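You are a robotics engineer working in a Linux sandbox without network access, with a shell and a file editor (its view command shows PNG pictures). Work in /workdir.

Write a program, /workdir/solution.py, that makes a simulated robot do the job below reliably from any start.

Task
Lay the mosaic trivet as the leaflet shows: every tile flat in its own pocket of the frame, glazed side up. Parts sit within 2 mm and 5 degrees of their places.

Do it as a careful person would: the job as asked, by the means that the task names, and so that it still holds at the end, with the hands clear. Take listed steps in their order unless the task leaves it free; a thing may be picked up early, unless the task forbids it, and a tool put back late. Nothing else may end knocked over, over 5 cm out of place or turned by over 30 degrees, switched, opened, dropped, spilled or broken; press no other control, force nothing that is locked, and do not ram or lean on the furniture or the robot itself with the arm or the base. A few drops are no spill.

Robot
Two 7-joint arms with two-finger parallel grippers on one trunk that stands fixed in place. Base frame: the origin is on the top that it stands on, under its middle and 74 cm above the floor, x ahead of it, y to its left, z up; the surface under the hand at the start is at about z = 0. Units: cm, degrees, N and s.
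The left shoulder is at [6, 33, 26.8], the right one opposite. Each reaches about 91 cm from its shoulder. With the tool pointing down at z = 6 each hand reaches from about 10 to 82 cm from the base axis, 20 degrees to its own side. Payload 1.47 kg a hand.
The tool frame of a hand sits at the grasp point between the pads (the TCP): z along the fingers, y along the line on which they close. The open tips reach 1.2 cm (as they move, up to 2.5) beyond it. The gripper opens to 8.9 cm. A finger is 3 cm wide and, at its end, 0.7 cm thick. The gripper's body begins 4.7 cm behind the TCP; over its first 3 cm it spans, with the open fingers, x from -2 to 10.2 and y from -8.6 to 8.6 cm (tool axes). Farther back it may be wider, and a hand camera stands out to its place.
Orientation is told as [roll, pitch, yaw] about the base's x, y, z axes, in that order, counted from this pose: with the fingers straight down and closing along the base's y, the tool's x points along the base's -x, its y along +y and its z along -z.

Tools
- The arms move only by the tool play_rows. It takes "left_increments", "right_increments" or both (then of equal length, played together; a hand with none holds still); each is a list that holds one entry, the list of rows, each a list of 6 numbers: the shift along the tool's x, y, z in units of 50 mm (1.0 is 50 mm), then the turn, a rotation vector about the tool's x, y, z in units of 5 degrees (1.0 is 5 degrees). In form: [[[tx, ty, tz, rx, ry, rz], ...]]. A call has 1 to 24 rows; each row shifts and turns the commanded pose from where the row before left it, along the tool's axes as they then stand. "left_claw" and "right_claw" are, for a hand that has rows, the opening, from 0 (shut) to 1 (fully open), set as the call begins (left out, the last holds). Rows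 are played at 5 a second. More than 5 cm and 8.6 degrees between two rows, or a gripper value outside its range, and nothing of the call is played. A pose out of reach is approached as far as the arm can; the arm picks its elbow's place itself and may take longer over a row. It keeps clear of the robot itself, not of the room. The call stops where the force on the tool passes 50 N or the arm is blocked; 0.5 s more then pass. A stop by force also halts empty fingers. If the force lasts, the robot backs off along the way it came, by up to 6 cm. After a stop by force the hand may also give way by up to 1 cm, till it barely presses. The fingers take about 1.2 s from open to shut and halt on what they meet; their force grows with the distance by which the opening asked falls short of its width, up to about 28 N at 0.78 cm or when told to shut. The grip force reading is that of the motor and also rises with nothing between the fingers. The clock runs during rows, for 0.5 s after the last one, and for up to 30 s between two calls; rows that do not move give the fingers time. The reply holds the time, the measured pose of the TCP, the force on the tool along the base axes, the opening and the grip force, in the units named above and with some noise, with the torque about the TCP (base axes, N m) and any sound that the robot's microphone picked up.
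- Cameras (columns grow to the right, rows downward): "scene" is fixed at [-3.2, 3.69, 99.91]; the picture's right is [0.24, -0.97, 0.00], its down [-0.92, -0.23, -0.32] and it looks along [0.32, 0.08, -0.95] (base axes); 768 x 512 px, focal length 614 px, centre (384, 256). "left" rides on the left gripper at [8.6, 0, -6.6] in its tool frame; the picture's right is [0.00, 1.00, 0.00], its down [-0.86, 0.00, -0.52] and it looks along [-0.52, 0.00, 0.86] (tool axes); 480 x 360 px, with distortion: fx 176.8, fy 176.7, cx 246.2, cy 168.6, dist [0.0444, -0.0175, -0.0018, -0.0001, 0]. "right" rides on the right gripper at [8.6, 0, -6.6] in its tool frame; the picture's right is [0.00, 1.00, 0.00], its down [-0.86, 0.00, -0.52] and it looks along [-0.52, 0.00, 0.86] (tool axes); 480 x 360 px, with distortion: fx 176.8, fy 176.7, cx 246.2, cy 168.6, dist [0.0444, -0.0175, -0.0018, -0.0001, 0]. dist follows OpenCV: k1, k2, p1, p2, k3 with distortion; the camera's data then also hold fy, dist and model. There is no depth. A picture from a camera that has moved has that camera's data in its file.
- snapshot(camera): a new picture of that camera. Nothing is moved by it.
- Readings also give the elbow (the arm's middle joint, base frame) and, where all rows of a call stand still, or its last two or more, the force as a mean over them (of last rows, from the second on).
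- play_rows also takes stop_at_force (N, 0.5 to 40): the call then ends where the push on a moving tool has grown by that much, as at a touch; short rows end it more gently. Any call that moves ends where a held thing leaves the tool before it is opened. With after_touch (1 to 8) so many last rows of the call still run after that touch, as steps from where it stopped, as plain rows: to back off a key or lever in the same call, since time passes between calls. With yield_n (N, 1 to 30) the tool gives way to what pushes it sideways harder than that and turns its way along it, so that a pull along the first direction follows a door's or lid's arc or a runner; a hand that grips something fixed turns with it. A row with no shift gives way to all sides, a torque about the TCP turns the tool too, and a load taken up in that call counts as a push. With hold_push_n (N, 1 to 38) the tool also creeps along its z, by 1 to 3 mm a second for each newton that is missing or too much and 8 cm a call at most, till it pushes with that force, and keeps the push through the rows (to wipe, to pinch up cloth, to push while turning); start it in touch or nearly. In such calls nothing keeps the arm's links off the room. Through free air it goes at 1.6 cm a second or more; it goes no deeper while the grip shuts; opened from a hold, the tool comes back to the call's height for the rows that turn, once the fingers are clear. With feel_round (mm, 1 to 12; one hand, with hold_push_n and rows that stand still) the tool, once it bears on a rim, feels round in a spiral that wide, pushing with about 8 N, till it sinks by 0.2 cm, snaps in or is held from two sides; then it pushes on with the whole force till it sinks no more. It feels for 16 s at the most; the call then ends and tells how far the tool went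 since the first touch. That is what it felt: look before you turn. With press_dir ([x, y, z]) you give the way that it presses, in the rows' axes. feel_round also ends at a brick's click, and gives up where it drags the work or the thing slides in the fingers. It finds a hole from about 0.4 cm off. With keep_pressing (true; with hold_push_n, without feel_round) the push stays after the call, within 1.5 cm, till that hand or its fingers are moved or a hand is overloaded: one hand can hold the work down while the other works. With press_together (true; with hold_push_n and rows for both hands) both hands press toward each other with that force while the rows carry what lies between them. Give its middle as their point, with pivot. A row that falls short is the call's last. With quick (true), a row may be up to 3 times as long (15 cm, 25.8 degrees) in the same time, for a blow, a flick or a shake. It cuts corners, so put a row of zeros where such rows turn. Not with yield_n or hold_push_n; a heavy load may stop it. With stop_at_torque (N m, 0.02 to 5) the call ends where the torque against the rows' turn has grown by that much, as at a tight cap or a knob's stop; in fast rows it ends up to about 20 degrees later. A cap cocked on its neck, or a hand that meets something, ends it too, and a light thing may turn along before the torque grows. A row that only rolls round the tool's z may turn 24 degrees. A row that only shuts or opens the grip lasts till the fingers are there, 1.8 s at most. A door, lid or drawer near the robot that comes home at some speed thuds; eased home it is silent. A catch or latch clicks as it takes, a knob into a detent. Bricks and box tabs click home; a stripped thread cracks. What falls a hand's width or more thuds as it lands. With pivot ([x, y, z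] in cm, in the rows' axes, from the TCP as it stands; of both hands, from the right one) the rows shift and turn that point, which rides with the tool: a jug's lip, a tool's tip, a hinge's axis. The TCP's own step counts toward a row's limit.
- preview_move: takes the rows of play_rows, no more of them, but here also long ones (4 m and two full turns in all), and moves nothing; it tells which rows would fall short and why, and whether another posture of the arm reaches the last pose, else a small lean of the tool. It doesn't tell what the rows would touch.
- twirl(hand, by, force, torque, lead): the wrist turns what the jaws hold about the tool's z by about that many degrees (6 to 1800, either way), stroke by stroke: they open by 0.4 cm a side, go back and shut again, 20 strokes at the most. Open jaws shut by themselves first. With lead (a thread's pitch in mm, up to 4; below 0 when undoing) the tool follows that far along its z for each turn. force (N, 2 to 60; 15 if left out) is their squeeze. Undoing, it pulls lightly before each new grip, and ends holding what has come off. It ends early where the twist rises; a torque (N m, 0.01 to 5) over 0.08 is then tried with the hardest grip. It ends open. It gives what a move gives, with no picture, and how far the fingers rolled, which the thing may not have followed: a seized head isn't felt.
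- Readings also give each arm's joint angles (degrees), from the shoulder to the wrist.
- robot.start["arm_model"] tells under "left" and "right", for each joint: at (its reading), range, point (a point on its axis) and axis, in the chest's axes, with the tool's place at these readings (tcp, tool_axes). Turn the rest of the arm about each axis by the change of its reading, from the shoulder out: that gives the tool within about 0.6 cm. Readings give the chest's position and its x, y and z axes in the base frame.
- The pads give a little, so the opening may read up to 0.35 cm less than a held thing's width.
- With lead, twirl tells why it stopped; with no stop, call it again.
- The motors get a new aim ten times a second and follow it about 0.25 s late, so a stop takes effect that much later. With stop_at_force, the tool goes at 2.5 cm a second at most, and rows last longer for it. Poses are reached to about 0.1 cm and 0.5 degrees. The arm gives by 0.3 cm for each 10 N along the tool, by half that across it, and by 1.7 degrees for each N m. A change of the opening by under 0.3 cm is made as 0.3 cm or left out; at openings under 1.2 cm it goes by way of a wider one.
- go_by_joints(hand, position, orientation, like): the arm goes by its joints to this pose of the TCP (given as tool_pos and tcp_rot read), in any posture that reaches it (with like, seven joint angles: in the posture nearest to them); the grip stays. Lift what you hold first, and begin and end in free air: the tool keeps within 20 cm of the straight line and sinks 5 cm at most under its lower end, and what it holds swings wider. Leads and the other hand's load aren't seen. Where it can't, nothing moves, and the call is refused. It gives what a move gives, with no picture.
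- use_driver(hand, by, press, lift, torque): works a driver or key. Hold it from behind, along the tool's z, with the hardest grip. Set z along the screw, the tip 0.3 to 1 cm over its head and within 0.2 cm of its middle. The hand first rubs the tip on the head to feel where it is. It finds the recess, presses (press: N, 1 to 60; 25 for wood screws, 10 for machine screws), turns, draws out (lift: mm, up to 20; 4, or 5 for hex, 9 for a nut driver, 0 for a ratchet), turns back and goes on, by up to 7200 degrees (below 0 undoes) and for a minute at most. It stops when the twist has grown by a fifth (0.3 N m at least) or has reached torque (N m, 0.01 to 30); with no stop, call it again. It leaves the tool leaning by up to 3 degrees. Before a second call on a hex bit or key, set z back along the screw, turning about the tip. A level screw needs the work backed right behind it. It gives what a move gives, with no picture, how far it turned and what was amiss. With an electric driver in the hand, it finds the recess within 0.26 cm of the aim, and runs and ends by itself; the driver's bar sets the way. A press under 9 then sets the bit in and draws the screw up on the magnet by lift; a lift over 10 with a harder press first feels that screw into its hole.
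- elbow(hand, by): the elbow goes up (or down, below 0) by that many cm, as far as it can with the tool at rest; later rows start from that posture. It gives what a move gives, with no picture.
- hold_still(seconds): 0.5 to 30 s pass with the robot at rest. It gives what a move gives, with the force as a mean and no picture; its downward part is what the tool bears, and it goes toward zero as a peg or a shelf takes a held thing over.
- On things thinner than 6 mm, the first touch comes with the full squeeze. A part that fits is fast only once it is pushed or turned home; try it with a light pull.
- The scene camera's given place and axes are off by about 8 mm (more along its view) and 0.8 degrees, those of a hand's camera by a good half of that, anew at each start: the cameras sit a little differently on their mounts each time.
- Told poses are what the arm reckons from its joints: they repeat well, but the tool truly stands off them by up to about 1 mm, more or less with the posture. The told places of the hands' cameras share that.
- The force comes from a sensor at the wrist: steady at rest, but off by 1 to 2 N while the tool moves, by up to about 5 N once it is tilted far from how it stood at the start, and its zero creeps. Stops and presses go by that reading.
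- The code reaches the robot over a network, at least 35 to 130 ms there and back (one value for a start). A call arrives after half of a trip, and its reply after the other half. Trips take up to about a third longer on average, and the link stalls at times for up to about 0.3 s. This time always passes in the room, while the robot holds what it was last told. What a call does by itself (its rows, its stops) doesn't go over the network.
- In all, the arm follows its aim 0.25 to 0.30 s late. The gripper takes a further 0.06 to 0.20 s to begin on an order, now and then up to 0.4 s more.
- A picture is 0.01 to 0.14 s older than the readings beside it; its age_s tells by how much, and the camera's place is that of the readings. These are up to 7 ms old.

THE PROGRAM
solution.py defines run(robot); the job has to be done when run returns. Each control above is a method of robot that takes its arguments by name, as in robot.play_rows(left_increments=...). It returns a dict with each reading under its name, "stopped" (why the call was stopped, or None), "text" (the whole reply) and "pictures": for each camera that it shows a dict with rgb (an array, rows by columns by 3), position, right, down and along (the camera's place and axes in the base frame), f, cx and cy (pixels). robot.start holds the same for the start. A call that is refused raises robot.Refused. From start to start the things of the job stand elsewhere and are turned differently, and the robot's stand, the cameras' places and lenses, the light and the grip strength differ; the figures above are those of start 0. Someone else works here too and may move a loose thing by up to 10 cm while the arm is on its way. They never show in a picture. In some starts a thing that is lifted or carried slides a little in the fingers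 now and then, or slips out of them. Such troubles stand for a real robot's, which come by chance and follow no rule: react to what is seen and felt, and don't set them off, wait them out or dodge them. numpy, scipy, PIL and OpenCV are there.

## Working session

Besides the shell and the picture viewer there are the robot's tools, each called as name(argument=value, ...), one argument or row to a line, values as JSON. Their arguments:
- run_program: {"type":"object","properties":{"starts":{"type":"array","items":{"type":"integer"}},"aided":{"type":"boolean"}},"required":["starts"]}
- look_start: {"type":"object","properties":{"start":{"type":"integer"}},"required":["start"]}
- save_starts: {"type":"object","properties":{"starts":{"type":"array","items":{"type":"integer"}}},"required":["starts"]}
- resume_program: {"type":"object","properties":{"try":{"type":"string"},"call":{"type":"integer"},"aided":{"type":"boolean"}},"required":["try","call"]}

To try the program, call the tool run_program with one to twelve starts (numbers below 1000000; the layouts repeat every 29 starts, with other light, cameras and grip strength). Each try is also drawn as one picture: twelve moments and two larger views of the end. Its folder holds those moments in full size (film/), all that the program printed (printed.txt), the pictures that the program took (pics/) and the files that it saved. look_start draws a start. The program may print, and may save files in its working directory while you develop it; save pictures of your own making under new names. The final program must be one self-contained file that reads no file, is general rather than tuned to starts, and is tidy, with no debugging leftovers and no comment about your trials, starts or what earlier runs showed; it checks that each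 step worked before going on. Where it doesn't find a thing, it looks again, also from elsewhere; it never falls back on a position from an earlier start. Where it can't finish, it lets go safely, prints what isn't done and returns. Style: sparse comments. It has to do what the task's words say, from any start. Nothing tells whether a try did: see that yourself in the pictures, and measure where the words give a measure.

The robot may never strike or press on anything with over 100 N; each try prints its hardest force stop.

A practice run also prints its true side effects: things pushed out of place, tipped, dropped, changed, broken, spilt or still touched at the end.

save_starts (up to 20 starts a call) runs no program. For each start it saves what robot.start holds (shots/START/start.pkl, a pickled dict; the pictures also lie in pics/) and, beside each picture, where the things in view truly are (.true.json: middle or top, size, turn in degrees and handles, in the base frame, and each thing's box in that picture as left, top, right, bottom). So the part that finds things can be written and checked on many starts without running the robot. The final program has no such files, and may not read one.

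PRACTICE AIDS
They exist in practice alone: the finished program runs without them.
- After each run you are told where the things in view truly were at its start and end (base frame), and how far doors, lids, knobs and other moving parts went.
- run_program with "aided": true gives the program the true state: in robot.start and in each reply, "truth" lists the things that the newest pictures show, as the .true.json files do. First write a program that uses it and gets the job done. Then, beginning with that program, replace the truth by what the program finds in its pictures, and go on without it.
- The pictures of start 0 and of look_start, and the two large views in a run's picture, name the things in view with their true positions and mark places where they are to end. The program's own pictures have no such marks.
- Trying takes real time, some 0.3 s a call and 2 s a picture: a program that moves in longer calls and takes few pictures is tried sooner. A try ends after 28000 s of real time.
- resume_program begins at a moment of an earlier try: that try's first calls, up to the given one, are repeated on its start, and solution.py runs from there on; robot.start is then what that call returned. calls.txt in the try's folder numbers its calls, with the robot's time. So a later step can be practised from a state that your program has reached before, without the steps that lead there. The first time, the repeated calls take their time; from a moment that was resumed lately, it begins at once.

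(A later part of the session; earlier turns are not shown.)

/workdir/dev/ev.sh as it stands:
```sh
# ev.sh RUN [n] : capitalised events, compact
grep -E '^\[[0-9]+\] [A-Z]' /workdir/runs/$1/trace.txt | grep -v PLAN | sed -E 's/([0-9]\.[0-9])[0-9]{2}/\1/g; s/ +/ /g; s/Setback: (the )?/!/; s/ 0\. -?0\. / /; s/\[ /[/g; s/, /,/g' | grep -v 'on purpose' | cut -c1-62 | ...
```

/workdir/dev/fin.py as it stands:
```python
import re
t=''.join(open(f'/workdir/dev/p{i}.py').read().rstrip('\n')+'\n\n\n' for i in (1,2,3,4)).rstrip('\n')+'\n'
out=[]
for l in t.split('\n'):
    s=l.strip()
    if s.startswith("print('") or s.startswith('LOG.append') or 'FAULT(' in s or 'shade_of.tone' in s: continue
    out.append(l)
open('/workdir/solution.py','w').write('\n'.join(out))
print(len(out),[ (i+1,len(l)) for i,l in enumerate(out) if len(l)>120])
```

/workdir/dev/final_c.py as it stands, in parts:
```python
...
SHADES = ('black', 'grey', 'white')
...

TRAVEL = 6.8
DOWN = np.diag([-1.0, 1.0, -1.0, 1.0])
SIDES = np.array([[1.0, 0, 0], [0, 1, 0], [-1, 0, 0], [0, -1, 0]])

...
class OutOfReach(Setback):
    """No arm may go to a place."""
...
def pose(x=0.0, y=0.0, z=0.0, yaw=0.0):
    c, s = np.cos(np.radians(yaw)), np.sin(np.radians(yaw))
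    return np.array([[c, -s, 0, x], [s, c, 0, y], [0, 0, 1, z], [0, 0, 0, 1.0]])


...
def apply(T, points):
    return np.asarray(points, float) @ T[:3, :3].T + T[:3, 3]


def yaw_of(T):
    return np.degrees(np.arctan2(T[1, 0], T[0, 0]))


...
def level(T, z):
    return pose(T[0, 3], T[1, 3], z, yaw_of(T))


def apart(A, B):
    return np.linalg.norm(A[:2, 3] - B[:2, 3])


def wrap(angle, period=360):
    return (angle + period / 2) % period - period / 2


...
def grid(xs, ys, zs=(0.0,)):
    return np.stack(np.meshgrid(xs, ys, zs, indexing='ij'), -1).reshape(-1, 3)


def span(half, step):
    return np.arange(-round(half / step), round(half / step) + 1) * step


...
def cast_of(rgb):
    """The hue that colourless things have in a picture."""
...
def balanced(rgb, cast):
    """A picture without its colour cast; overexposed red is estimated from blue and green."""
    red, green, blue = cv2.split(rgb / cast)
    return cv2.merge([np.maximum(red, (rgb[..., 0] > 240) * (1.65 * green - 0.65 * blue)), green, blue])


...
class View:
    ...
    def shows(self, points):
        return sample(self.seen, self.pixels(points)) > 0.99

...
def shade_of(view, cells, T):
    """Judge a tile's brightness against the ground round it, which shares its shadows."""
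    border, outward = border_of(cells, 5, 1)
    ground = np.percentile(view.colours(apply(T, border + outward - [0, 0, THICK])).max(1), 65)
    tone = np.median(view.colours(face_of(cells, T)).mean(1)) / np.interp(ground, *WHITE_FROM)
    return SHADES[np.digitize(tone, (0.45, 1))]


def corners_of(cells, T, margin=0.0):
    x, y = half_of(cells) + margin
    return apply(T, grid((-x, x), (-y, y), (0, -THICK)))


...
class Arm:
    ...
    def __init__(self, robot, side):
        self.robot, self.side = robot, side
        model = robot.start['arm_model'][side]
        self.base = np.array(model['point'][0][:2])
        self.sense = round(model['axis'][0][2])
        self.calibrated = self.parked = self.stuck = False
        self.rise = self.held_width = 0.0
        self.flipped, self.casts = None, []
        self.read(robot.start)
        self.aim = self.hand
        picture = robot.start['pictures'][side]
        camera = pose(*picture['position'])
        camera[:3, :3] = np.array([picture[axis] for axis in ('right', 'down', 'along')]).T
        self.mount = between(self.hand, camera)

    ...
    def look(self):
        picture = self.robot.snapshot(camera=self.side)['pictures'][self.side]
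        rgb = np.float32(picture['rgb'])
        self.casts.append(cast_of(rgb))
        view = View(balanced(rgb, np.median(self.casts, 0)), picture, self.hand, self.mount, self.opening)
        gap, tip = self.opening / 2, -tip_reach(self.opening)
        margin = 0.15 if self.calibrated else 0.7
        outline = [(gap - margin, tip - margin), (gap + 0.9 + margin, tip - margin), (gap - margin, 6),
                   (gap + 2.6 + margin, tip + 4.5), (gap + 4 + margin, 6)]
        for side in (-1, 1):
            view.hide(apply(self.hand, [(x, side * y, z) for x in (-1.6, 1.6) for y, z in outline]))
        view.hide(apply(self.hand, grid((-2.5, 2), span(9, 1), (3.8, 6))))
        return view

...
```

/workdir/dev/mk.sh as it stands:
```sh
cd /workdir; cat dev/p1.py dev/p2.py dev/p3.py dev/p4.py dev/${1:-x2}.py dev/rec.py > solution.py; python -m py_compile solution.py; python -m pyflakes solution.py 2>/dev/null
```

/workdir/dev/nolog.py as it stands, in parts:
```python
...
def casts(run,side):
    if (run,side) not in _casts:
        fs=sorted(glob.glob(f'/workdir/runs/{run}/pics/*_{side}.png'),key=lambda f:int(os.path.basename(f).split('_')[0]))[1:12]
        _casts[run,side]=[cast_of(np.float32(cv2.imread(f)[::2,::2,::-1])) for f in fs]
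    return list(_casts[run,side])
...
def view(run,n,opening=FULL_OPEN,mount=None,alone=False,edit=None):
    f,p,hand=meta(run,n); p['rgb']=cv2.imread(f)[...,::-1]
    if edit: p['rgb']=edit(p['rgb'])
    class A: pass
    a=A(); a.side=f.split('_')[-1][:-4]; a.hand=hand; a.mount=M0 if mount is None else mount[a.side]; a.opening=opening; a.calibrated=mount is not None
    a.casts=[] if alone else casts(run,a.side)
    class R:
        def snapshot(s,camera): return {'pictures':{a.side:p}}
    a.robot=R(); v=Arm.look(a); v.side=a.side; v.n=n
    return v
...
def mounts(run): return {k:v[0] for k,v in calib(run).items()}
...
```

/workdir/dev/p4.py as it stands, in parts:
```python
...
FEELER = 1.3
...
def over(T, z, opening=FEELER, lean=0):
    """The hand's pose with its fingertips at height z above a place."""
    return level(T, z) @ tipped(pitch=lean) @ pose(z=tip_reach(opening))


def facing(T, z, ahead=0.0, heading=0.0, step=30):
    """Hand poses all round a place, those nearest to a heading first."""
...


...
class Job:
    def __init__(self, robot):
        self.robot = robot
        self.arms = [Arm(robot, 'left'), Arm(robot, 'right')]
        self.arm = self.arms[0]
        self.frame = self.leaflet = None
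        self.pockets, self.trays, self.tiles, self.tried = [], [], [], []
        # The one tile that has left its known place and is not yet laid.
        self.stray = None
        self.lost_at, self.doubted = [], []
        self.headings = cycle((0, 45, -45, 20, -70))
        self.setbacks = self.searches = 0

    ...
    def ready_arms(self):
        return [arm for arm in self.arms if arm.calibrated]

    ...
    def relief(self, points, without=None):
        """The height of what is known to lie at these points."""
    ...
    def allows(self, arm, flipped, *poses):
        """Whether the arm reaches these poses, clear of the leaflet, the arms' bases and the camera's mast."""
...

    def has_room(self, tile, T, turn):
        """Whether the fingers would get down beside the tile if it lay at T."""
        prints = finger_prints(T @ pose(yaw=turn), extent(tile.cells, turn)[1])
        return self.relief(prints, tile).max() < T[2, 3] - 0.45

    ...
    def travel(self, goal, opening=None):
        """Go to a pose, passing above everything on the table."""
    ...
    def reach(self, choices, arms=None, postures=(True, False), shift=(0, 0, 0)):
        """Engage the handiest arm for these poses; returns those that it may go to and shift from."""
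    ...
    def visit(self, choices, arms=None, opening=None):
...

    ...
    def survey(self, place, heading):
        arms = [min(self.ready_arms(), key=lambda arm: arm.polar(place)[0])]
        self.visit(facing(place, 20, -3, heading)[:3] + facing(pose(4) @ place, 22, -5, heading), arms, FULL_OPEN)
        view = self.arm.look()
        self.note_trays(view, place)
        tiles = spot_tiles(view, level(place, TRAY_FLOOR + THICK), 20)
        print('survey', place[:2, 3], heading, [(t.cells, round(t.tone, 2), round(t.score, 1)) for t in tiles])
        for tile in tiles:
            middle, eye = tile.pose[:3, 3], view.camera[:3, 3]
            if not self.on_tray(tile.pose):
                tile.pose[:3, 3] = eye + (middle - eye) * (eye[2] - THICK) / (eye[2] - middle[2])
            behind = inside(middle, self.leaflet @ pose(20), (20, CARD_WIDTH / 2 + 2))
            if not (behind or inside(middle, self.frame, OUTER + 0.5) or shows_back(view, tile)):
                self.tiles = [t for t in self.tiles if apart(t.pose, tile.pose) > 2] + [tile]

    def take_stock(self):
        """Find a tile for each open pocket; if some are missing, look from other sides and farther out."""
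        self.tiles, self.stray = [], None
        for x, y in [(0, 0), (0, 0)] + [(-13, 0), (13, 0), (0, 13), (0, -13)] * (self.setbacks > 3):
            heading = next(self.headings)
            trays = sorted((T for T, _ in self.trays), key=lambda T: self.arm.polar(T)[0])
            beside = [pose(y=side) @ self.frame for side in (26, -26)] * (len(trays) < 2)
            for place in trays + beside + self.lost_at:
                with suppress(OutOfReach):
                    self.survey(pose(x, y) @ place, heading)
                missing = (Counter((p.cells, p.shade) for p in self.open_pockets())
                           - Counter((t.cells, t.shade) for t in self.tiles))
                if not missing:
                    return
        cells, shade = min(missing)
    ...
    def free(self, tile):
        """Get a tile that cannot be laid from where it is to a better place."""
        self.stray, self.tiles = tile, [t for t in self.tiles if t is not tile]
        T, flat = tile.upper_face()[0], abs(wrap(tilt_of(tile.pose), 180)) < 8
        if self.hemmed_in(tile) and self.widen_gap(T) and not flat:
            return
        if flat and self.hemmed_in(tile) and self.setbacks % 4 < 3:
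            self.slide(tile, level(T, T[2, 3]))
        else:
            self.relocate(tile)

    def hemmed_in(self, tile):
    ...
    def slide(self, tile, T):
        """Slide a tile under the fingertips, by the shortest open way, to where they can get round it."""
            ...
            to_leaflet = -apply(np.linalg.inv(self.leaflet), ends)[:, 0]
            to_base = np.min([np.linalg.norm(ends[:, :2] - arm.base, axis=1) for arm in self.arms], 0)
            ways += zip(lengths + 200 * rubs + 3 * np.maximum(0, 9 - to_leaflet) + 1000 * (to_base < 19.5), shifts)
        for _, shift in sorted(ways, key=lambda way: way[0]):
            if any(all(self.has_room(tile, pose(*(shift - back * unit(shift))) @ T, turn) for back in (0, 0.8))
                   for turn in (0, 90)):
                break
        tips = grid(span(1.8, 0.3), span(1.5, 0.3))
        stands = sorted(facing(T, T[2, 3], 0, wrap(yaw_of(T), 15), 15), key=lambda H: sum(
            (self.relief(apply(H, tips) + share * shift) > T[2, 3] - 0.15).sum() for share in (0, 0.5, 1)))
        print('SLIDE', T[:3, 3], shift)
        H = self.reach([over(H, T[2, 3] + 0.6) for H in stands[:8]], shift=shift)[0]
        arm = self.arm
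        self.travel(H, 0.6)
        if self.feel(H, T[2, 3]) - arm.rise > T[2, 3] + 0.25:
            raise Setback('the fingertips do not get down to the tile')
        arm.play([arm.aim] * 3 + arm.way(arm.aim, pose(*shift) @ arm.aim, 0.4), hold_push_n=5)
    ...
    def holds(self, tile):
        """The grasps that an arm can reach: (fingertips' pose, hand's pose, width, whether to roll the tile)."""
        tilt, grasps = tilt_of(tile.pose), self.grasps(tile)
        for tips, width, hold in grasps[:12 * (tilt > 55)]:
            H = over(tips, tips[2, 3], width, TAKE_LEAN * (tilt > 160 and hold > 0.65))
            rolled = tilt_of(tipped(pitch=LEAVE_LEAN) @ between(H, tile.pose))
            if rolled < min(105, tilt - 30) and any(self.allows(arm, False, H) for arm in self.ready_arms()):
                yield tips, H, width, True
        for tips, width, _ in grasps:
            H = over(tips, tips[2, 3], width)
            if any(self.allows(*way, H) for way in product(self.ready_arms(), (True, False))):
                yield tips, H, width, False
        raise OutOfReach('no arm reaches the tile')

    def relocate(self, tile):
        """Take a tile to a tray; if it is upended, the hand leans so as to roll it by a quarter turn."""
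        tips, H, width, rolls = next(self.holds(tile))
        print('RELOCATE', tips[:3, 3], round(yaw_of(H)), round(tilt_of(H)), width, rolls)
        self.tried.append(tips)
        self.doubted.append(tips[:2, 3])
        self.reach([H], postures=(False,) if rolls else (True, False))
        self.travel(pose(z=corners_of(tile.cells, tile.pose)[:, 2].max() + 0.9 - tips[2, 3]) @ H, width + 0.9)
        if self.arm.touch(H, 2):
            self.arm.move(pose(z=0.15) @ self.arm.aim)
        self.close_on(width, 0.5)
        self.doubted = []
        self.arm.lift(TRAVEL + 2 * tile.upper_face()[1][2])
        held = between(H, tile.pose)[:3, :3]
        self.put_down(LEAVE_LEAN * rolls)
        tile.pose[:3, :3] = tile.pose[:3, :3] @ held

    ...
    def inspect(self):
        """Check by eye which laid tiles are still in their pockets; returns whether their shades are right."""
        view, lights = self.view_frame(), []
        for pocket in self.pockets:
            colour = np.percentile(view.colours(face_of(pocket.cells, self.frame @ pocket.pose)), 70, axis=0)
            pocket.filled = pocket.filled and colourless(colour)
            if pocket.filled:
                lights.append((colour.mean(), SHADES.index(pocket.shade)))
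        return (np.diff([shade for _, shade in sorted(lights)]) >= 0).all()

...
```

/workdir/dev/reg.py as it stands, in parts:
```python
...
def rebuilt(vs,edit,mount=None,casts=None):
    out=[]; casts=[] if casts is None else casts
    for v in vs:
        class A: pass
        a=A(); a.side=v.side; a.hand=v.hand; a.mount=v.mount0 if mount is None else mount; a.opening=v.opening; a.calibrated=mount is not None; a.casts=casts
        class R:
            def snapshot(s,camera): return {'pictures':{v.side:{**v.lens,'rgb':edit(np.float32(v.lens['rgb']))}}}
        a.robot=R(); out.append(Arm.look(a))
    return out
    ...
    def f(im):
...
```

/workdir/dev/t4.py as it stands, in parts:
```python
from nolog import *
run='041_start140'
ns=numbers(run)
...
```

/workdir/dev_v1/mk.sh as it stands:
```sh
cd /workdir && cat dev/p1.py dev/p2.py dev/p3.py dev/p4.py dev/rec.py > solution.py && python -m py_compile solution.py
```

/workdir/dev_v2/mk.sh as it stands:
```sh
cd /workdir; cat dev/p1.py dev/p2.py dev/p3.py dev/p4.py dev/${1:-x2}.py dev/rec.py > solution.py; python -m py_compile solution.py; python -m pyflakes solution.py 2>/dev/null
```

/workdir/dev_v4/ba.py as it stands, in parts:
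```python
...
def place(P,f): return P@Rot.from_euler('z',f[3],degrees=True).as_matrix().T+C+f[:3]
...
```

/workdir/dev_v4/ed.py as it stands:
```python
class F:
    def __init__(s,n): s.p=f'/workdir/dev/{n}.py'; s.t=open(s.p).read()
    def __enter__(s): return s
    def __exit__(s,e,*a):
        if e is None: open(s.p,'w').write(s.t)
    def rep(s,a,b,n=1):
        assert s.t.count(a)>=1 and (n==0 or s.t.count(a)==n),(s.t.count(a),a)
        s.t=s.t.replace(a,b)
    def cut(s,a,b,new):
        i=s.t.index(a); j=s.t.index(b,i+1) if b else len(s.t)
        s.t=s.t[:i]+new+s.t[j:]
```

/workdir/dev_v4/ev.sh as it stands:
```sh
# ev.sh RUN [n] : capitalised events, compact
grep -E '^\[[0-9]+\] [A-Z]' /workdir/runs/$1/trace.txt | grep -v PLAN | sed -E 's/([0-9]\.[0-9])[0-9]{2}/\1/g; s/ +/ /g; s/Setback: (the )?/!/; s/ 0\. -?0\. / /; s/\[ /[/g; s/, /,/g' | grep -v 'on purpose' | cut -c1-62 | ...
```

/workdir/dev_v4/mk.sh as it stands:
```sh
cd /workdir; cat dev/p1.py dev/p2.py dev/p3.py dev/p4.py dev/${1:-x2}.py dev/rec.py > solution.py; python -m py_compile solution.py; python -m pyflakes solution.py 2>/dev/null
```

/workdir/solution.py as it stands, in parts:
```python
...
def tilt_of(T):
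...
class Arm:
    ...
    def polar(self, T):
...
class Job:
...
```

```bash
cd /workdir/dev && cat > t9.py <<'E'
from nolog import *
M=mounts('041_start140'); v=view('041_start140',98,mount=M)
pts=grid(span(11,1)+.5,span(11,1)+26,(1.4,))
for ahead in (-6,-3,0,3,6):
    line=f'{ahead}: '
    for h in range(0,181,15):
        v.camera=pose(0,0,24,h)@pose(ahead)@M['right']
        ok=np.mean([v.shows(corners_of((1,1),pose(*p),.3)).all() for p in pts])
        line+=f'{h}:{ok:.2f} '
    print(line)
E
python t9.py
```

```text
-6: 0:0.88 15:0.76 30:0.58 45:0.49 60:0.69 75:0.95 90:1.00 105:0.82 120:0.55 135:0.43 150:0.59 165:0.82 180:0.96 
-3: 0:0.87 15:0.84 30:0.67 45:0.57 60:0.69 75:0.93 90:1.00 105:0.81 120:0.57 135:0.52 150:0.70 165:0.92 180:0.94 
0: 0:0.81 15:0.91 30:0.76 45:0.65 60:0.71 75:0.92 90:1.00 105:0.81 120:0.62 135:0.64 150:0.79 165:0.98 180:0.90 
3: 0:0.73 15:0.91 30:0.84 45:0.73 60:0.74 75:0.92 90:1.00 105:0.83 120:0.69 135:0.72 150:0.88 165:0.96 180:0.80 
6: 0:0.60 15:0.86 30:0.91 45:0.80 60:0.80 75:0.92 90:1.00 105:0.85 120:0.77 135:0.80 150:0.96 165:0.92 180:0.67 
```

```bash
cd /workdir/dev && sed -i "s/98,mount=M/98,1.3,mount=M/" t9.py && python t9.py
```

```text
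-6: 0:0.92 15:0.97 30:0.83 45:0.53 60:0.23 75:0.02 90:0.01 105:0.08 120:0.38 135:0.67 150:0.93 165:1.00 180:0.97 
-3: 0:0.87 15:0.97 30:0.90 45:0.61 60:0.31 75:0.04 90:0.01 105:0.14 120:0.46 135:0.75 150:0.97 165:1.00 180:0.94 
0: 0:0.81 15:0.95 30:0.95 45:0.69 60:0.39 75:0.09 90:0.02 105:0.22 120:0.53 135:0.82 150:0.99 165:0.98 180:0.90 
3: 0:0.73 15:0.91 30:0.98 45:0.77 60:0.47 75:0.17 90:0.09 105:0.30 120:0.60 135:0.90 150:1.00 165:0.96 180:0.80 
6: 0:0.60 15:0.86 30:0.99 45:0.86 60:0.59 75:0.31 90:0.22 105:0.43 120:0.70 135:0.97 150:1.00 165:0.92 180:0.67 
```

```bash
cd /workdir/dev && python - <<'E'
from ed import F
with F('p1') as f:
    f.rep("(rgb[..., 0] > 240)","(rgb[..., 0] > GLARE)")
    f.rep("TRAVEL = 6.8\n","TRAVEL = 6.8\nGLARE = 240\n")
with F('p3') as f:
    f.rep("self.calibrated = self.parked = self.stuck = False","self.calibrated = self.parked = self.stuck = self.dazzled = False")
    f.rep("        self.casts.append(cast_of(rgb))\n","        self.casts.append(cast_of(rgb))\n        self.dazzled |= (rgb.max(2) > GLARE).mean() > 0.2\n")
with F('p4') as f:
    f.rep('''    def has_room(self, tile, T, turn):''','''    def reachable(self, H, postures=(True, False)):
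        return any(self.allows(*way, H) for way in product(self.ready_arms(), postures))

    def has_room(self, tile, T, turn):''')
    f.rep('''                self.tiles = [t for t in self.tiles if apart(t.pose, tile.pose) > 2] + [tile]

''','''                self.tiles = [t for t in self.tiles if apart(t.pose, tile.pose) > 2] + [tile]
        if self.arm.dazzled:
            self.review_shades([t for t in tiles if t in self.tiles and t.shade == 'white'], place)

    def review_shades(self, tiles, place):
        """An overexposed camera takes grey for white, so the other hand looks at these tiles too."""
        arms = [arm for arm in self.ready_arms() if not arm.dazzled]
        if tiles and arms:
            self.visit(facing(self.frame, 24, -3, 18 * np.sign(place[1, 3] - self.frame[1, 3])), arms, FEELER)
            view = self.arm.look()
            for tile in tiles:
                if view.shows(corners_of(tile.cells, tile.pose, 0.3)).all():
                    tile.shade = shade_of(view, tile.cells, tile.pose)
                    print('  review', tile.cells, tile.pose[:2, 3], round(shade_of.tone, 2))

''')
    f.rep('''            if rolled < min(105, tilt - 30) and any(self.allows(arm, False, H) for arm in self.ready_arms()):''',
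          '''            if rolled < min(105, tilt - 30) and self.reachable(H, (False,)):''')
    f.rep('''            if any(self.allows(*way, H) for way in product(self.ready_arms(), (True, False))):
                yield tips, H, width, False
        raise OutOfReach('no arm reaches the tile')
''','''            if self.reachable(H):
                yield tips, H, width, False
''')
    f.rep('''        if flat and self.hemmed_in(tile) and self.setbacks % 4 < 3:
            self.slide(tile, level(T, T[2, 3]))
        else:
            self.relocate(tile)
''','''        hold = next(self.holds(tile), None)
        if hold is None or flat and self.hemmed_in(tile) and self.setbacks % 4 < 3:
            self.slide(tile, level(T, T[2, 3]))
        else:
            self.relocate(tile, *hold)
''')
    f.rep('''    def relocate(self, tile):''','''    def relocate(self, tile, tips, H, width, rolls):''')
    f.rep('''        tips, H, width, rolls = next(self.holds(tile))
''','')
    f.cut('''        stands = sorted(facing(T, T[2, 3], 0, wrap(yaw_of(T), 15), 15)''','''        arm = self.arm
        self.travel(H, 0.6)''','''        stands = filter(self.reachable, (over(H, T[2, 3] + 0.6) for H in facing(T, 0, 0, wrap(yaw_of(T), 15), 15)))
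        stands = sorted(stands, key=lambda H: sum(
            (self.relief(apply(H, tips) + share * shift) > T[2, 3] - 0.15).sum() for share in (0, 0.5, 1)))
        print('SLIDE', T[:3, 3], shift)
        H = self.reach(stands[:8], shift=shift)[0]
''')
    f.rep("lights.append((colour.mean(), SHADES.index(pocket.shade)))","lights.append((min(colour.mean(), GLARE), SHADES.index(pocket.shade)))")
E
sed -i 's/a.casts=casts$/a.casts=casts; a.dazzled=False/' reg.py; sed -i 's/    a.casts=\[\] if alone/    a.dazzled=False; a.casts=[] if alone/' nolog.py
sed -n '/def slide/,/def grasps/p' p4.py; for f in x3 x4 x5 x6 x8; do echo "## $f"; cat $f.py | head -40; done
```

```text
    def slide(self, tile, T):
        """Slide a tile under the fingertips, by the shortest open way, to where they can get round it."""
        outline = apply(T, border_of(tile.cells, 7, 1)[0])
        lengths, ways = np.arange(1, 24, 0.5), []
        for heading in range(0, 360, 2):
            shifts = np.outer(lengths, pose(yaw=heading)[:3, 0])
            ground = self.relief((outline + shifts[:, None]).reshape(-1, 3)).reshape(len(lengths), -1)
            rubs = np.cumsum((ground > T[2, 3] - THICK + 0.3).mean(1) ** 2)
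            ends = T[:3, 3] + shifts
            to_leaflet = -apply(np.linalg.inv(self.leaflet), ends)[:, 0]
            to_base = np.min([np.linalg.norm(ends[:, :2] - arm.base, axis=1) for arm in self.arms], 0)
            ways += zip(lengths + 200 * rubs + 3 * np.maximum(0, 9 - to_leaflet) + 1000 * (to_base < 19.5), shifts)
        for _, shift in sorted(ways, key=lambda way: way[0]):
            if any(all(self.has_room(tile, pose(*(shift - back * unit(shift))) @ T, turn) for back in (0, 0.8))
                   for turn in (0, 90)):
                break
        tips = grid(span(1.8, 0.3), span(1.5, 0.3))
        stands = filter(self.reachable, (over(H, T[2, 3] + 0.6) for H in facing(T, 0, 0, wrap(yaw_of(T), 15), 15)))
        stands = sorted(stands, key=lambda H: sum(
            (self.relief(apply(H, tips) + share * shift) > T[2, 3] - 0.15).sum() for share in (0, 0.5, 1)))
        print('SLIDE', T[:3, 3], shift)
        H = self.reach(stands[:8], shift=shift)[0]
        arm = self.arm
        self.travel(H, 0.6)
        if self.feel(H, T[2, 3]) - arm.rise > T[2, 3] + 0.25:
            raise Setback('the fingertips do not get down to the tile')
        arm.play([arm.aim] * 3 + arm.way(arm.aim, pose(*shift) @ arm.aim, 0.4), hold_push_n=5)
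        arm.aim, tile.pose = arm.hand, pose(*shift) @ T
        self.note_place(tile.pose)
        with suppress(Stopped):
            arm.lift(TRAVEL)

    def grasps(self, tile):
## x3

def FAULT(job): return np.eye(4)
def run(robot):
    job = Job(robot)
    job.find_frame()
    mode = 0 if job.frame[1,3] > 17 else 1 if job.frame[1,3] > 7 else 2
    arm = job.arm
    if mode == 0:
        for bearing in (20, -40):
          for z in (3.5, 6.8, 9, 12, 20):
            out = []
            for turn in (-140, -100, -70, -35, 0, 35, 70, 100, 140):
                P = lambda r, zz=z: pose(*arm.base, zz, bearing) @ pose(r, 0, 0, turn)
                if turn == -140:
                    arm.park(True); arm.move(pose(*arm.base, 12, bearing) @ pose(32))
                path = [arm.aim, P(32, 12), P(28)] + [P(r) for r in np.arange(27, 11, -0.75)]
                rows = [(untwist(DOWN @ between(a, b) @ DOWN) / 5).round(6).tolist() for a, b in zip(path, path[1:])]
                t = robot.preview_move(left_increments=[rows])['text']
                import re
                m = re.search(r'row (\d+): ([^;]*)', t)
                out.append((turn, round(arm.polar(path[int(m[1])])[0], 1), m[2][-9:]) if m else (turn, t[:20]))
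            print('lim', bearing, z, out)
        return
    job.calibrate(arm)
    job.leaflet = pose(*job.frame[:2, 3]) @ pose(16)
    if mode == 1:
        for yaw, sign in ((0, 1), (90, 1)):
            res = []
            for d in np.arange(0.9, 2.15, 0.1):
                H = job.frame @ pose(-OUTER - d, 0, 0, yaw)
                arm.move(over(arm.aim, 2.6), over(H, 2.6))
                arm.touch(over(H, 1.5)) or arm.touch(over(H, 0.3))
                res.append('%.2f:%.2f' % (-between(job.frame, arm.hand)[0, 3] - OUTER, arm.tips()))
                if arm.tips() < 0.4: break
            print('foot', yaw, arm.opening, *res)
            arm.lift(TRAVEL); arm.move(level(job.frame @ pose(-OUTER - 1, 0, 0, 90), TRAVEL))
        res = []
        for d in np.arange(0.9, 2.15, 0.1):
            H = job.frame @ pose(0, -OUTER - d, 0, -90)
            if not res: arm.move(level(H, TRAVEL))
## x4

_state = {}
def FAULT(job):
    rng = _state.setdefault('rng', np.random.default_rng(int(1000 * job.robot.start['left_tool_pos'][0] + job.robot.start['pictures']['left']['rgb'].sum())))
    key = len(job.open_pockets())
    if key in _state:
        return np.eye(4)
    _state[key] = 1
    u, arm = rng.random(), job.arm
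    if u < 0.3:
        for _ in range(20):
            k = rng.random()
            y = rng.choice([-1, 1]) * (11 + rng.normal() * 0.8) if k < 0.45 else rng.uniform(-9, 9) if k < 0.8 else rng.uniform(-30, 30)
            H = pose(*(job.frame @ pose(rng.uniform(-9, 9), y))[:2, 3], TRAVEL, yaw_of(arm.aim) + rng.uniform(-40, 40))
            if job.allows(arm, arm.flipped, H):
                lean = 0 if arm.flipped or abs(H[0, 0]) > 0.6 or H[0, 3] > job.frame[0, 3] + 4 else rng.choice([0, 50, 65])
                H = pose(z=1.0 * bool(lean)) @ H @ tipped(pitch=lean)
                arm.move(H)
                arm.held_width = 0
                print('DROP', H[:2, 3].round(1), lean)
                with suppress(Stopped):
                    arm.move(pose(*rng.normal(size=2) * 1.5) @ H, opening=arm.opening + 0.6, step=0.7)
                raise Slip('dropped on purpose')
    elif u < 0.5:
        a, r = rng.uniform(0, 6.3), rng.uniform(0.12, 0.3)
        print('OFF', round(r, 2))
        return pose(r * np.cos(a), r * np.sin(a), 0, rng.normal() * 1.5)
    return np.eye(4)
## x5

def FAULT(job):
    return np.eye(4)

def run(robot):
    job = Job(robot)
    job.let_go(); job.find_frame()
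    for arm in job.arms:
        job.calibrate(arm)
        if job.leaflet is None: job.study_leaflet()
    rng = np.random.default_rng(int(robot.start['pictures']['left']['rgb'].sum()))
    for cells in SIZES:
        try:
            job.take_stock()
            c = [t for t in job.tiles if t.cells == cells and job.has_room(t, t.pose, 0) and job.has_room(t, t.pose, 90)]
            tile = c[rng.integers(len(c))]
            print('TILE', cells, tile.shade, tile.pose[:2, 3])
            for k in range(3):
                tile.pose = tile.pose @ pose(z=-THICK) @ tipped(180)
                job.free(tile)
                job.locate_stray()
                if tilt_of(tile.pose) > 150: break
            print('BACK')
            for k in range(4):
                job.free(tile)
                job.locate_stray()
                if tilt_of(tile.pose) < 10: break
        except (Setback, robot.Refused) as e:
            print('Setback:', e); job.let_go()
    print('The end')
## x6

_state = {}
def FAULT(job):
    rng = _state.setdefault('rng', np.random.default_rng(int(1000 * job.robot.start['left_tool_pos'][0] + job.robot.start['pictures']['left']['rgb'].sum())))
    cells = job.stray.cells
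    if cells in _state or cells == (2, 2):
        return np.eye(4)
    arm = job.arm
    side = rng.choice([-1, 1])
    tray, half = max(job.trays, key=lambda t: t[0][1, 3] * side)
    for _ in range(20):
        x = rng.uniform(-7, 7)
        ys = np.arange(9.5, 18, 0.1) * np.sign(tray[1, 3] - job.frame[1, 3])
        P = apply(job.frame, grid((x,), ys))
        P = P[job.relief(P) == 0]
        if len(P) < 3:
            continue
        H = pose(*P.mean(0)[:2], TRAVEL - 1, yaw_of(job.frame) + wrap(job.turn, 180))
        if job.allows(arm, arm.flipped, H):
            _state[cells] = 1
            arm.move(level(H, TRAVEL), H)
            arm.held_width = 0
            print('DROP', H[:2, 3].round(1), len(P) / 10)
            arm.grip(arm.opening + 0.6)
            raise Slip('dropped on purpose')
    return np.eye(4)

_take = Job.take
def take(self, plan):
    self.turn = plan.take_turn
    return _take(self, plan)
Job.take = take

class Done(Exception): pass
_plan = Job.plan
def plan(self, cells):
    if cells == (2, 2):
        print('The small and oblong tiles are laid.')
        raise Done
    return _plan(self, cells)
## x8

_state = {}
def FAULT(job):
    rng = _state.setdefault('rng', np.random.default_rng(int(1000 * job.robot.start['left_tool_pos'][0] + job.robot.start['pictures']['left']['rgb'].sum())))
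    cells = job.stray.cells
    if cells in _state or cells == (2, 2):
        return np.eye(4)
    arm = job.arm
    tray, half = max(job.trays, key=lambda t: t[0][1, 3] * (1 if cells == (2, 1) or rng.random() < 0.6 else -1))
    for _ in range(20):
        x = rng.uniform(-7, 7)
        ys = np.arange(9.5, 18, 0.1) * np.sign(tray[1, 3] - job.frame[1, 3])
        P = apply(job.frame, grid((x,), ys))
        P = P[job.relief(P) == 0]
        if len(P) < 3:
            continue
        H = pose(*P.mean(0)[:2], TRAVEL - 1, yaw_of(job.frame) + wrap(job.turn, 180))
        if job.allows(arm, arm.flipped, H):
            _state[cells] = 1
            arm.move(level(H, TRAVEL), H)
            arm.held_width = 0
            print('DROP', H[:2, 3].round(1), len(P) / 10)
            arm.grip(arm.opening + 0.6)
            raise Slip('dropped on purpose')
    return np.eye(4)

_take = Job.take
def take(self, plan):
    self.turn = plan.take_turn
    return _take(self, plan)
Job.take = take

_study = Job.study_leaflet
def study(self):
    _study(self)
    if self.frame[1, 3] > 18 and self.frame[0, 3] > 27:
        self.drag_frame(pose(21.5 - self.frame[0, 3], -1))
        _state.update({(1, 1): 1, (2, 1): 1})
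        raise Setback('moved on purpose')
Job.study_leaflet = study
```

```bash
cd /workdir && cat > dev/x9.py <<'E'

def FAULT(job):
    return np.eye(4)

_holds = Job.holds
def holds(self, tile):
    if tile.cells == (1, 1) and tilt_of(tile.pose) < 8 and min(a.polar(tile.pose)[0] for a in self.arms) < 18:
        print('NOHOLD')
        return iter(())
    return _holds(self, tile)
Job.holds = holds
E
bash dev/mk.sh x9; grep -c review_shades solution.py
```

```text
2
```

run_program(
  starts=[140,139,1058,1033],
)

```text
start 140: the program ran to its end; ended at 1287 s after 503 calls; force stops 0; side effects: none; picture: runs/042_start140/film.png
truly, at the start (base frame, cm): trivet frame middle [36.0, 15.0, 1.1], turned -90.0 degrees; large black tile middle [43.7, 50.4, 0.9], turned 120.0 degrees; large white tile middle [43.4, -4.8, 0.9], turned -89.0 degrees; large grey tile middle [27.3, 33.3, 0.9], turned -88.0 degrees; large black tile middle [27.2, -19.3, 0.9], turned 4.0 degrees; oblong white tile middle [42.7, 33.3, 0.9], turned -84.0 degrees; oblong black tile middle [32.7, -10.2, 0.9], turned -7.0 degrees; oblong white tile middle [35.0, 41.0, 0.9], turned -3.0 degrees; oblong black tile middle [33.3, -16.0, 0.9], turned 87.0 degrees; oblong white tile middle [25.2, 47.6, 0.9], turned 131.0 degrees; oblong grey tile middle [28.0, -4.0, 0.9], turned -10.0 degrees; small grey tile middle [40.6, 39.7, 0.9], turned 65.0 degrees; small grey tile middle [44.5, -15.9, 0.9], turned -29.0 degrees; small white tile middle [33.0, 51.8, 0.9], turned 150.0 degrees; small grey tile middle [35.7, -4.4, 0.9], turned -100.0 degrees; small black tile middle [35.0, 33.3, 0.9], turned -86.0 degrees
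truly, at the end (base frame, cm): trivet frame middle [36.0, 15.0, 1.1], turned -90.0 degrees; large black tile middle [39.7, 20.2, 2.0], turned -180.0 degrees; large white tile middle [37.1, 9.8, 2.0], turned -180.0 degrees; large grey tile middle [31.9, 17.6, 2.0], turned -180.0 degrees; large black tile middle [29.3, 9.8, 2.0], turned 90.0 degrees; oblong white tile middle [34.5, 21.5, 2.0], turned 0.0 degrees; oblong black tile middle [35.8, 15.0, 2.0], turned -90.0 degrees; oblong white tile middle [29.3, 13.7, 2.0], turned 0.0 degrees; oblong black tile middle [41.0, 12.4, 2.0], turned 90.0 degrees; oblong white tile middle [39.7, 16.3, 2.0], turned -180.0 degrees; oblong grey tile middle [28.0, 20.2, 2.0], turned -90.0 degrees; small grey tile middle [41.0, 8.5, 2.0], turned 1.0 degrees; small grey tile middle [38.4, 13.8, 2.0], turned 0.0 degrees; small white tile middle [28.0, 16.4, 2.0], turned -180.0 degrees; small grey tile middle [33.2, 13.8, 2.0], turned -90.0 degrees; small black tile middle [33.2, 11.1, 2.0], turned -1.0 degrees
[501] The mosaic is laid.

start 139: the program ran to its end; ended at 1331 s after 517 calls; force stops 0; side effects: none; picture: runs/042_start139/film.png
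truly, at the start (base frame, cm): trivet frame middle [31.0, 10.0, 1.1], turned -90.0 degrees; large black tile middle [37.8, 45.4, 0.9], turned -20.0 degrees; large white tile middle [37.7, -8.3, 0.9], turned -86.0 degrees; large grey tile middle [22.3, 28.3, 0.9], turned -88.0 degrees; large black tile middle [22.3, -23.7, 0.9], turned 7.0 degrees; oblong white tile middle [37.7, 28.3, 0.9], turned -84.0 degrees; oblong black tile middle [27.5, -13.1, 0.9], turned 10.0 degrees; oblong white tile middle [31.0, 34.9, 0.9], turned 86.0 degrees; oblong black tile middle [30.3, -23.5, 0.9], turned -95.0 degrees; oblong white tile middle [20.5, 44.3, 0.9], turned 136.0 degrees; oblong grey tile middle [22.3, -8.3, 0.9], turned -7.0 degrees; small grey tile middle [40.8, 38.8, 0.9], turned 45.0 degrees; small grey tile middle [37.6, -21.0, 0.9], turned 23.0 degrees; small white tile middle [27.7, 44.3, 0.9], turned 50.0 degrees; small grey tile middle [30.0, -8.3, 0.9], turned -97.0 degrees; small black tile middle [30.0, 28.3, 0.9], turned -86.0 degrees
truly, at the end (base frame, cm): trivet frame middle [31.0, 10.0, 1.1], turned -90.0 degrees; large black tile middle [24.3, 4.8, 2.0], turned -90.0 degrees; large white tile middle [32.1, 4.8, 2.0], turned 0.0 degrees; large grey tile middle [26.9, 12.6, 2.0], turned 0.0 degrees; large black tile middle [34.7, 15.2, 2.0], turned -90.0 degrees; oblong white tile middle [34.7, 11.3, 2.0], turned 0.0 degrees; oblong black tile middle [30.8, 10.1, 2.0], turned 90.0 degrees; oblong white tile middle [29.5, 16.5, 2.0], turned 0.0 degrees; oblong black tile middle [36.0, 7.4, 2.0], turned -90.0 degrees; oblong white tile middle [24.3, 8.7, 2.0], turned 180.0 degrees; oblong grey tile middle [23.0, 15.2, 2.0], turned 91.0 degrees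; small grey tile middle [36.0, 3.5, 2.0], turned -1.0 degrees; small grey tile middle [33.4, 8.8, 2.0], turned 90.0 degrees; small white tile middle [30.8, 13.9, 2.0], turned 90.0 degrees; small grey tile middle [28.2, 8.8, 2.0], turned -90.0 degrees; small black tile middle [25.6, 16.6, 2.0], turned -90.0 degrees
[514] The mosaic is laid.

start 1058: the program ran to its end; ended at 1210 s after 491 calls; force stops 0; side effects: none; picture: runs/042_start1058/film.png
truly, at the start (base frame, cm): trivet frame middle [31.0, 5.0, 1.1], turned -90.0 degrees; large black tile middle [37.7, 38.7, 0.9], turned -4.0 degrees; large white tile middle [38.6, -13.2, 0.9], turned -87.0 degrees; large grey tile middle [22.3, 23.3, 0.9], turned -88.0 degrees; large black tile middle [22.8, -28.1, 0.9], turned 5.0 degrees; oblong white tile middle [37.7, 23.3, 0.9], turned -84.0 degrees; oblong black tile middle [38.2, -28.5, 0.9], turned -98.0 degrees; oblong white tile middle [31.4, 28.3, 0.9], turned -169.0 degrees; oblong black tile middle [33.5, -22.3, 0.9], turned 19.0 degrees; oblong white tile middle [22.1, 40.8, 0.9], turned 62.0 degrees; oblong grey tile middle [23.2, -12.7, 0.9], turned -9.0 degrees; small grey tile middle [37.7, 31.0, 0.9], turned -83.0 degrees; small grey tile middle [40.4, -19.0, 0.9], turned 106.0 degrees; small white tile middle [30.0, 38.7, 0.9], turned -5.0 degrees; small grey tile middle [30.9, -12.9, 0.9], turned -98.0 degrees; small black tile middle [30.0, 23.3, 0.9], turned -86.0 degrees
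truly, at the end (base frame, cm): trivet frame middle [31.0, 5.0, 1.1], turned -90.0 degrees; large black tile middle [24.3, -0.2, 2.0], turned 0.0 degrees; large white tile middle [32.1, -0.2, 2.0], turned 0.0 degrees; large grey tile middle [26.9, 7.6, 2.0], turned -90.0 degrees; large black tile middle [34.7, 10.2, 2.0], turned 90.0 degrees; oblong white tile middle [29.5, 11.5, 2.0], turned 0.0 degrees; oblong black tile middle [30.8, 5.0, 2.0], turned -90.0 degrees; oblong white tile middle [24.3, 3.8, 2.0], turned -180.0 degrees; oblong black tile middle [36.0, 2.4, 2.0], turned 90.0 degrees; oblong white tile middle [34.7, 6.3, 2.0], turned 0.0 degrees; oblong grey tile middle [23.0, 10.2, 2.0], turned 90.0 degrees; small grey tile middle [28.2, -1.5, 2.0], turned 0.0 degrees; small grey tile middle [36.0, -1.5, 2.0], turned 90.0 degrees; small white tile middle [23.0, 6.3, 2.0], turned -90.0 degrees; small grey tile middle [33.4, 3.7, 2.0], turned -180.0 degrees; small black tile middle [25.6, 11.5, 2.0], turned -90.0 degrees
[488] The mosaic is laid.

start 1033: the program ran to its end; ended at 1355 s after 512 calls; force stops 0; side effects: none; picture: runs/042_start1033/film.png
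truly, at the start (base frame, cm): trivet frame middle [31.0, 10.0, 1.1], turned -90.0 degrees; large black tile middle [37.7, 43.7, 0.9], turned -4.0 degrees; large white tile middle [37.7, -8.3, 0.9], turned -86.0 degrees; large grey tile middle [22.3, 28.3, 0.9], turned -88.0 degrees; large black tile middle [23.1, -25.3, 0.9], turned 5.0 degrees; oblong white tile middle [37.7, 28.3, 0.9], turned -84.0 degrees; oblong black tile middle [37.4, -26.9, 0.9], turned -10.0 degrees; oblong white tile middle [32.0, 35.0, 0.9], turned 25.0 degrees; oblong black tile middle [30.0, -16.0, 0.9], turned -96.0 degrees; oblong white tile middle [22.3, 43.7, 0.9], turned -94.0 degrees; oblong grey tile middle [22.3, -8.3, 0.9], turned -7.0 degrees; small grey tile middle [37.7, 36.0, 0.9], turned -83.0 degrees; small grey tile middle [40.6, -15.5, 0.9], turned 111.0 degrees; small white tile middle [29.7, 46.5, 0.9], turned -180.0 degrees; small grey tile middle [30.0, -8.3, 0.9], turned -97.0 degrees; small black tile middle [30.0, 28.3, 0.9], turned -86.0 degrees
truly, at the end (base frame, cm): trivet frame middle [31.0, 10.0, 1.1], turned -90.0 degrees; large black tile middle [24.3, 4.8, 2.0], turned 0.0 degrees; large white tile middle [32.1, 4.8, 2.0], turned 0.0 degrees; large grey tile middle [26.9, 12.6, 2.0], turned 0.0 degrees; large black tile middle [34.7, 15.2, 2.0], turned 180.0 degrees; oblong white tile middle [24.3, 8.7, 2.0], turned 0.0 degrees; oblong black tile middle [36.0, 7.4, 2.0], turned -89.0 degrees; oblong white tile middle [29.5, 16.5, 2.0], turned 0.0 degrees; oblong black tile middle [30.8, 10.0, 2.0], turned 90.0 degrees; oblong white tile middle [34.7, 11.3, 2.0], turned -180.0 degrees; oblong grey tile middle [23.0, 15.2, 2.0], turned -90.0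 degrees; small grey tile middle [28.2, 3.5, 2.0], turned 0.0 degrees; small grey tile middle [36.0, 3.5, 2.0], turned -180.0 degrees; small white tile middle [30.8, 13.9, 2.0], turned -90.0 degrees; small grey tile middle [28.2, 8.7, 2.0], turned -90.0 degrees; small black tile middle [25.6, 16.5, 2.0], turned -90.0 degrees
[509] The mosaic is laid.
```

```bash
cd /workdir && for s in 140 139 1058 1033; do echo == $s; bash dev/ev.sh 042_start$s; grep review runs/042_start$s/trace.txt | awk '{printf "%s%s:%s ", $3,$4,$NF}'; echo; done; python dev/fin.py; python -m py_compile solution.py; grep -nE "print\(|LOG|FAULT|truth|open\(|\.tone|\.score|pickle|sleep" solution.py; diff dev/final_c.py solution.py; cp solution.py dev/final_d.py
```

```text
== 140
[218] SLIDE [32.9 51.8 1.4 ] [-0.6 -1.8 0. ];[365] SLIDE [25.2 47.6 1.4 ] [1. 0. 0.];[470] SLIDE [43.3 50.5 1.4 ] [-1.3 -0.6 0. ];[501] The mosaic is laid.;
(2,1):1.19 (1,1):1.26 (2,2):0.85 (2,1):1.31 (1,1):0.87 (2,1):1.25 (2,1):1.16 (2,2):0.84 (2,1):1.25 (1,1):1.26 (2,1):1.2 (2,1):1.28 (2,2):0.84 
== 139
[185] NOHOLD;[185] SLIDE [22.2 36.2 1.4 ] [3. 0. 0.];[223] SLIDE [40.8 38.6 1.4 ] [-3.4 -0.1 0. ];[368] !tile slipped out of the fingers;[381] STRAY (2,1) 3 [22.3 -8.1 1.3] 1 0.92;[469] RELOCATE [22. -23.5 0.55 ] 6 0 5.0 False;[514] The mosaic is laid.;

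== 1058
[242] !tile is no longer where it was;[361] SLIDE [22.1 40.7 1.4 ] [1.9 -0.4 0. ];[488] The mosaic is laid.;
(2,1):1.2 (2,1):1.17 (2,1):1.19 (1,1):1.17 (2,1):1.18 (2,1):1.18 (1,1):0.9 (1,1):1.15 (2,1):1.16 (2,1):1.3 (2,1):1.26 (2,1):1.18 (2,1):1.19 
== 1033
[215] SLIDE [40.6 -15.4 1.4 ] [-4.8 1.3 0. ];[365] SLIDE [37.4 -27.0 1.4 ] [-2.0 1.4 0. ];[466] RELOCATE [22.9 -25.1 0.55 ] -84 0 5.0 False;[509] The mosaic is laid.;

1437 []
1417:                print(f'Setback: {trouble}')
1434:        print(job.persist())
28a29
> GLARE = 240
161c162
<     return cv2.merge([np.maximum(red, (rgb[..., 0] > 240) * (1.65 * green - 0.65 * blue)), green, blue])
---
>     return cv2.merge([np.maximum(red, (rgb[..., 0] > GLARE) * (1.65 * green - 0.65 * blue)), green, blue])
618c619
<         self.calibrated = self.parked = self.stuck = False
---
>         self.calibrated = self.parked = self.stuck = self.dazzled = False
733a735
>         self.dazzled |= (rgb.max(2) > GLARE).mean() > 0.2
876a879,881
>     def reachable(self, H, postures=(True, False)):
>         return any(self.allows(*way, H) for way in product(self.ready_arms(), postures))
> 
1009a1015,1026
>         if self.arm.dazzled:
>             self.review_shades([t for t in tiles if t in self.tiles and t.shade == 'white'], place)
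> 
>     def review_shades(self, tiles, place):
>         """An overexposed camera takes grey for white, so the other hand looks at these tiles too."""
>         arms = [arm for arm in self.ready_arms() if not arm.dazzled]
>         if tiles and arms:
>             self.visit(facing(self.frame, 24, -3, 18 * np.sign(place[1, 3] - self.frame[1, 3])), arms, FEELER)
>             view = self.arm.look()
>             for tile in tiles:
>                 if view.shows(corners_of(tile.cells, tile.pose, 0.3)).all():
>                     tile.shade = shade_of(view, tile.cells, tile.pose)
1248c1265,1266
<         if flat and self.hemmed_in(tile) and self.setbacks % 4 < 3:
---
>         hold = next(self.holds(tile), None)
>         if hold is None or flat and self.hemmed_in(tile) and self.setbacks % 4 < 3:
1251c1269
<             self.relocate(tile)
---
>             self.relocate(tile, *hold)
1299c1317,1318
<         stands = sorted(facing(T, T[2, 3], 0, wrap(yaw_of(T), 15), 15), key=lambda H: sum(
---
>         stands = filter(self.reachable, (over(H, T[2, 3] + 0.6) for H in facing(T, 0, 0, wrap(yaw_of(T), 15), 15)))
>         stands = sorted(stands, key=lambda H: sum(
1301c1320
<         H = self.reach([over(H, T[2, 3] + 0.6) for H in stands[:8]], shift=shift)[0]
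---
>         H = self.reach(stands[:8], shift=shift)[0]
1335c1354
<             if rolled < min(105, tilt - 30) and any(self.allows(arm, False, H) for arm in self.ready_arms()):
---
>             if rolled < min(105, tilt - 30) and self.reachable(H, (False,)):
1339c1358
<             if any(self.allows(*way, H) for way in product(self.ready_arms(), (True, False))):
---
>             if self.reachable(H):
1341d1359
<         raise OutOfReach('no arm reaches the tile')
1343c1361
<     def relocate(self, tile):
---
>     def relocate(self, tile, tips, H, width, rolls):
1345d1362
<         tips, H, width, rolls = next(self.holds(tile))
1368c1385
<                 lights.append((colour.mean(), SHADES.index(pocket.shade)))
---
>                 lights.append((min(colour.mean(), GLARE), SHADES.index(pocket.shade)))
```

```bash
cd /workdir && md5sum solution.py dev/final_d.py && ls runs | tail -5
```

```text
dbbd4bceae183817cf005625581b7dea  solution.py
dbbd4bceae183817cf005625581b7dea  dev/final_d.py
041_start141
042_start1033
042_start1058
042_start139
042_start140
```

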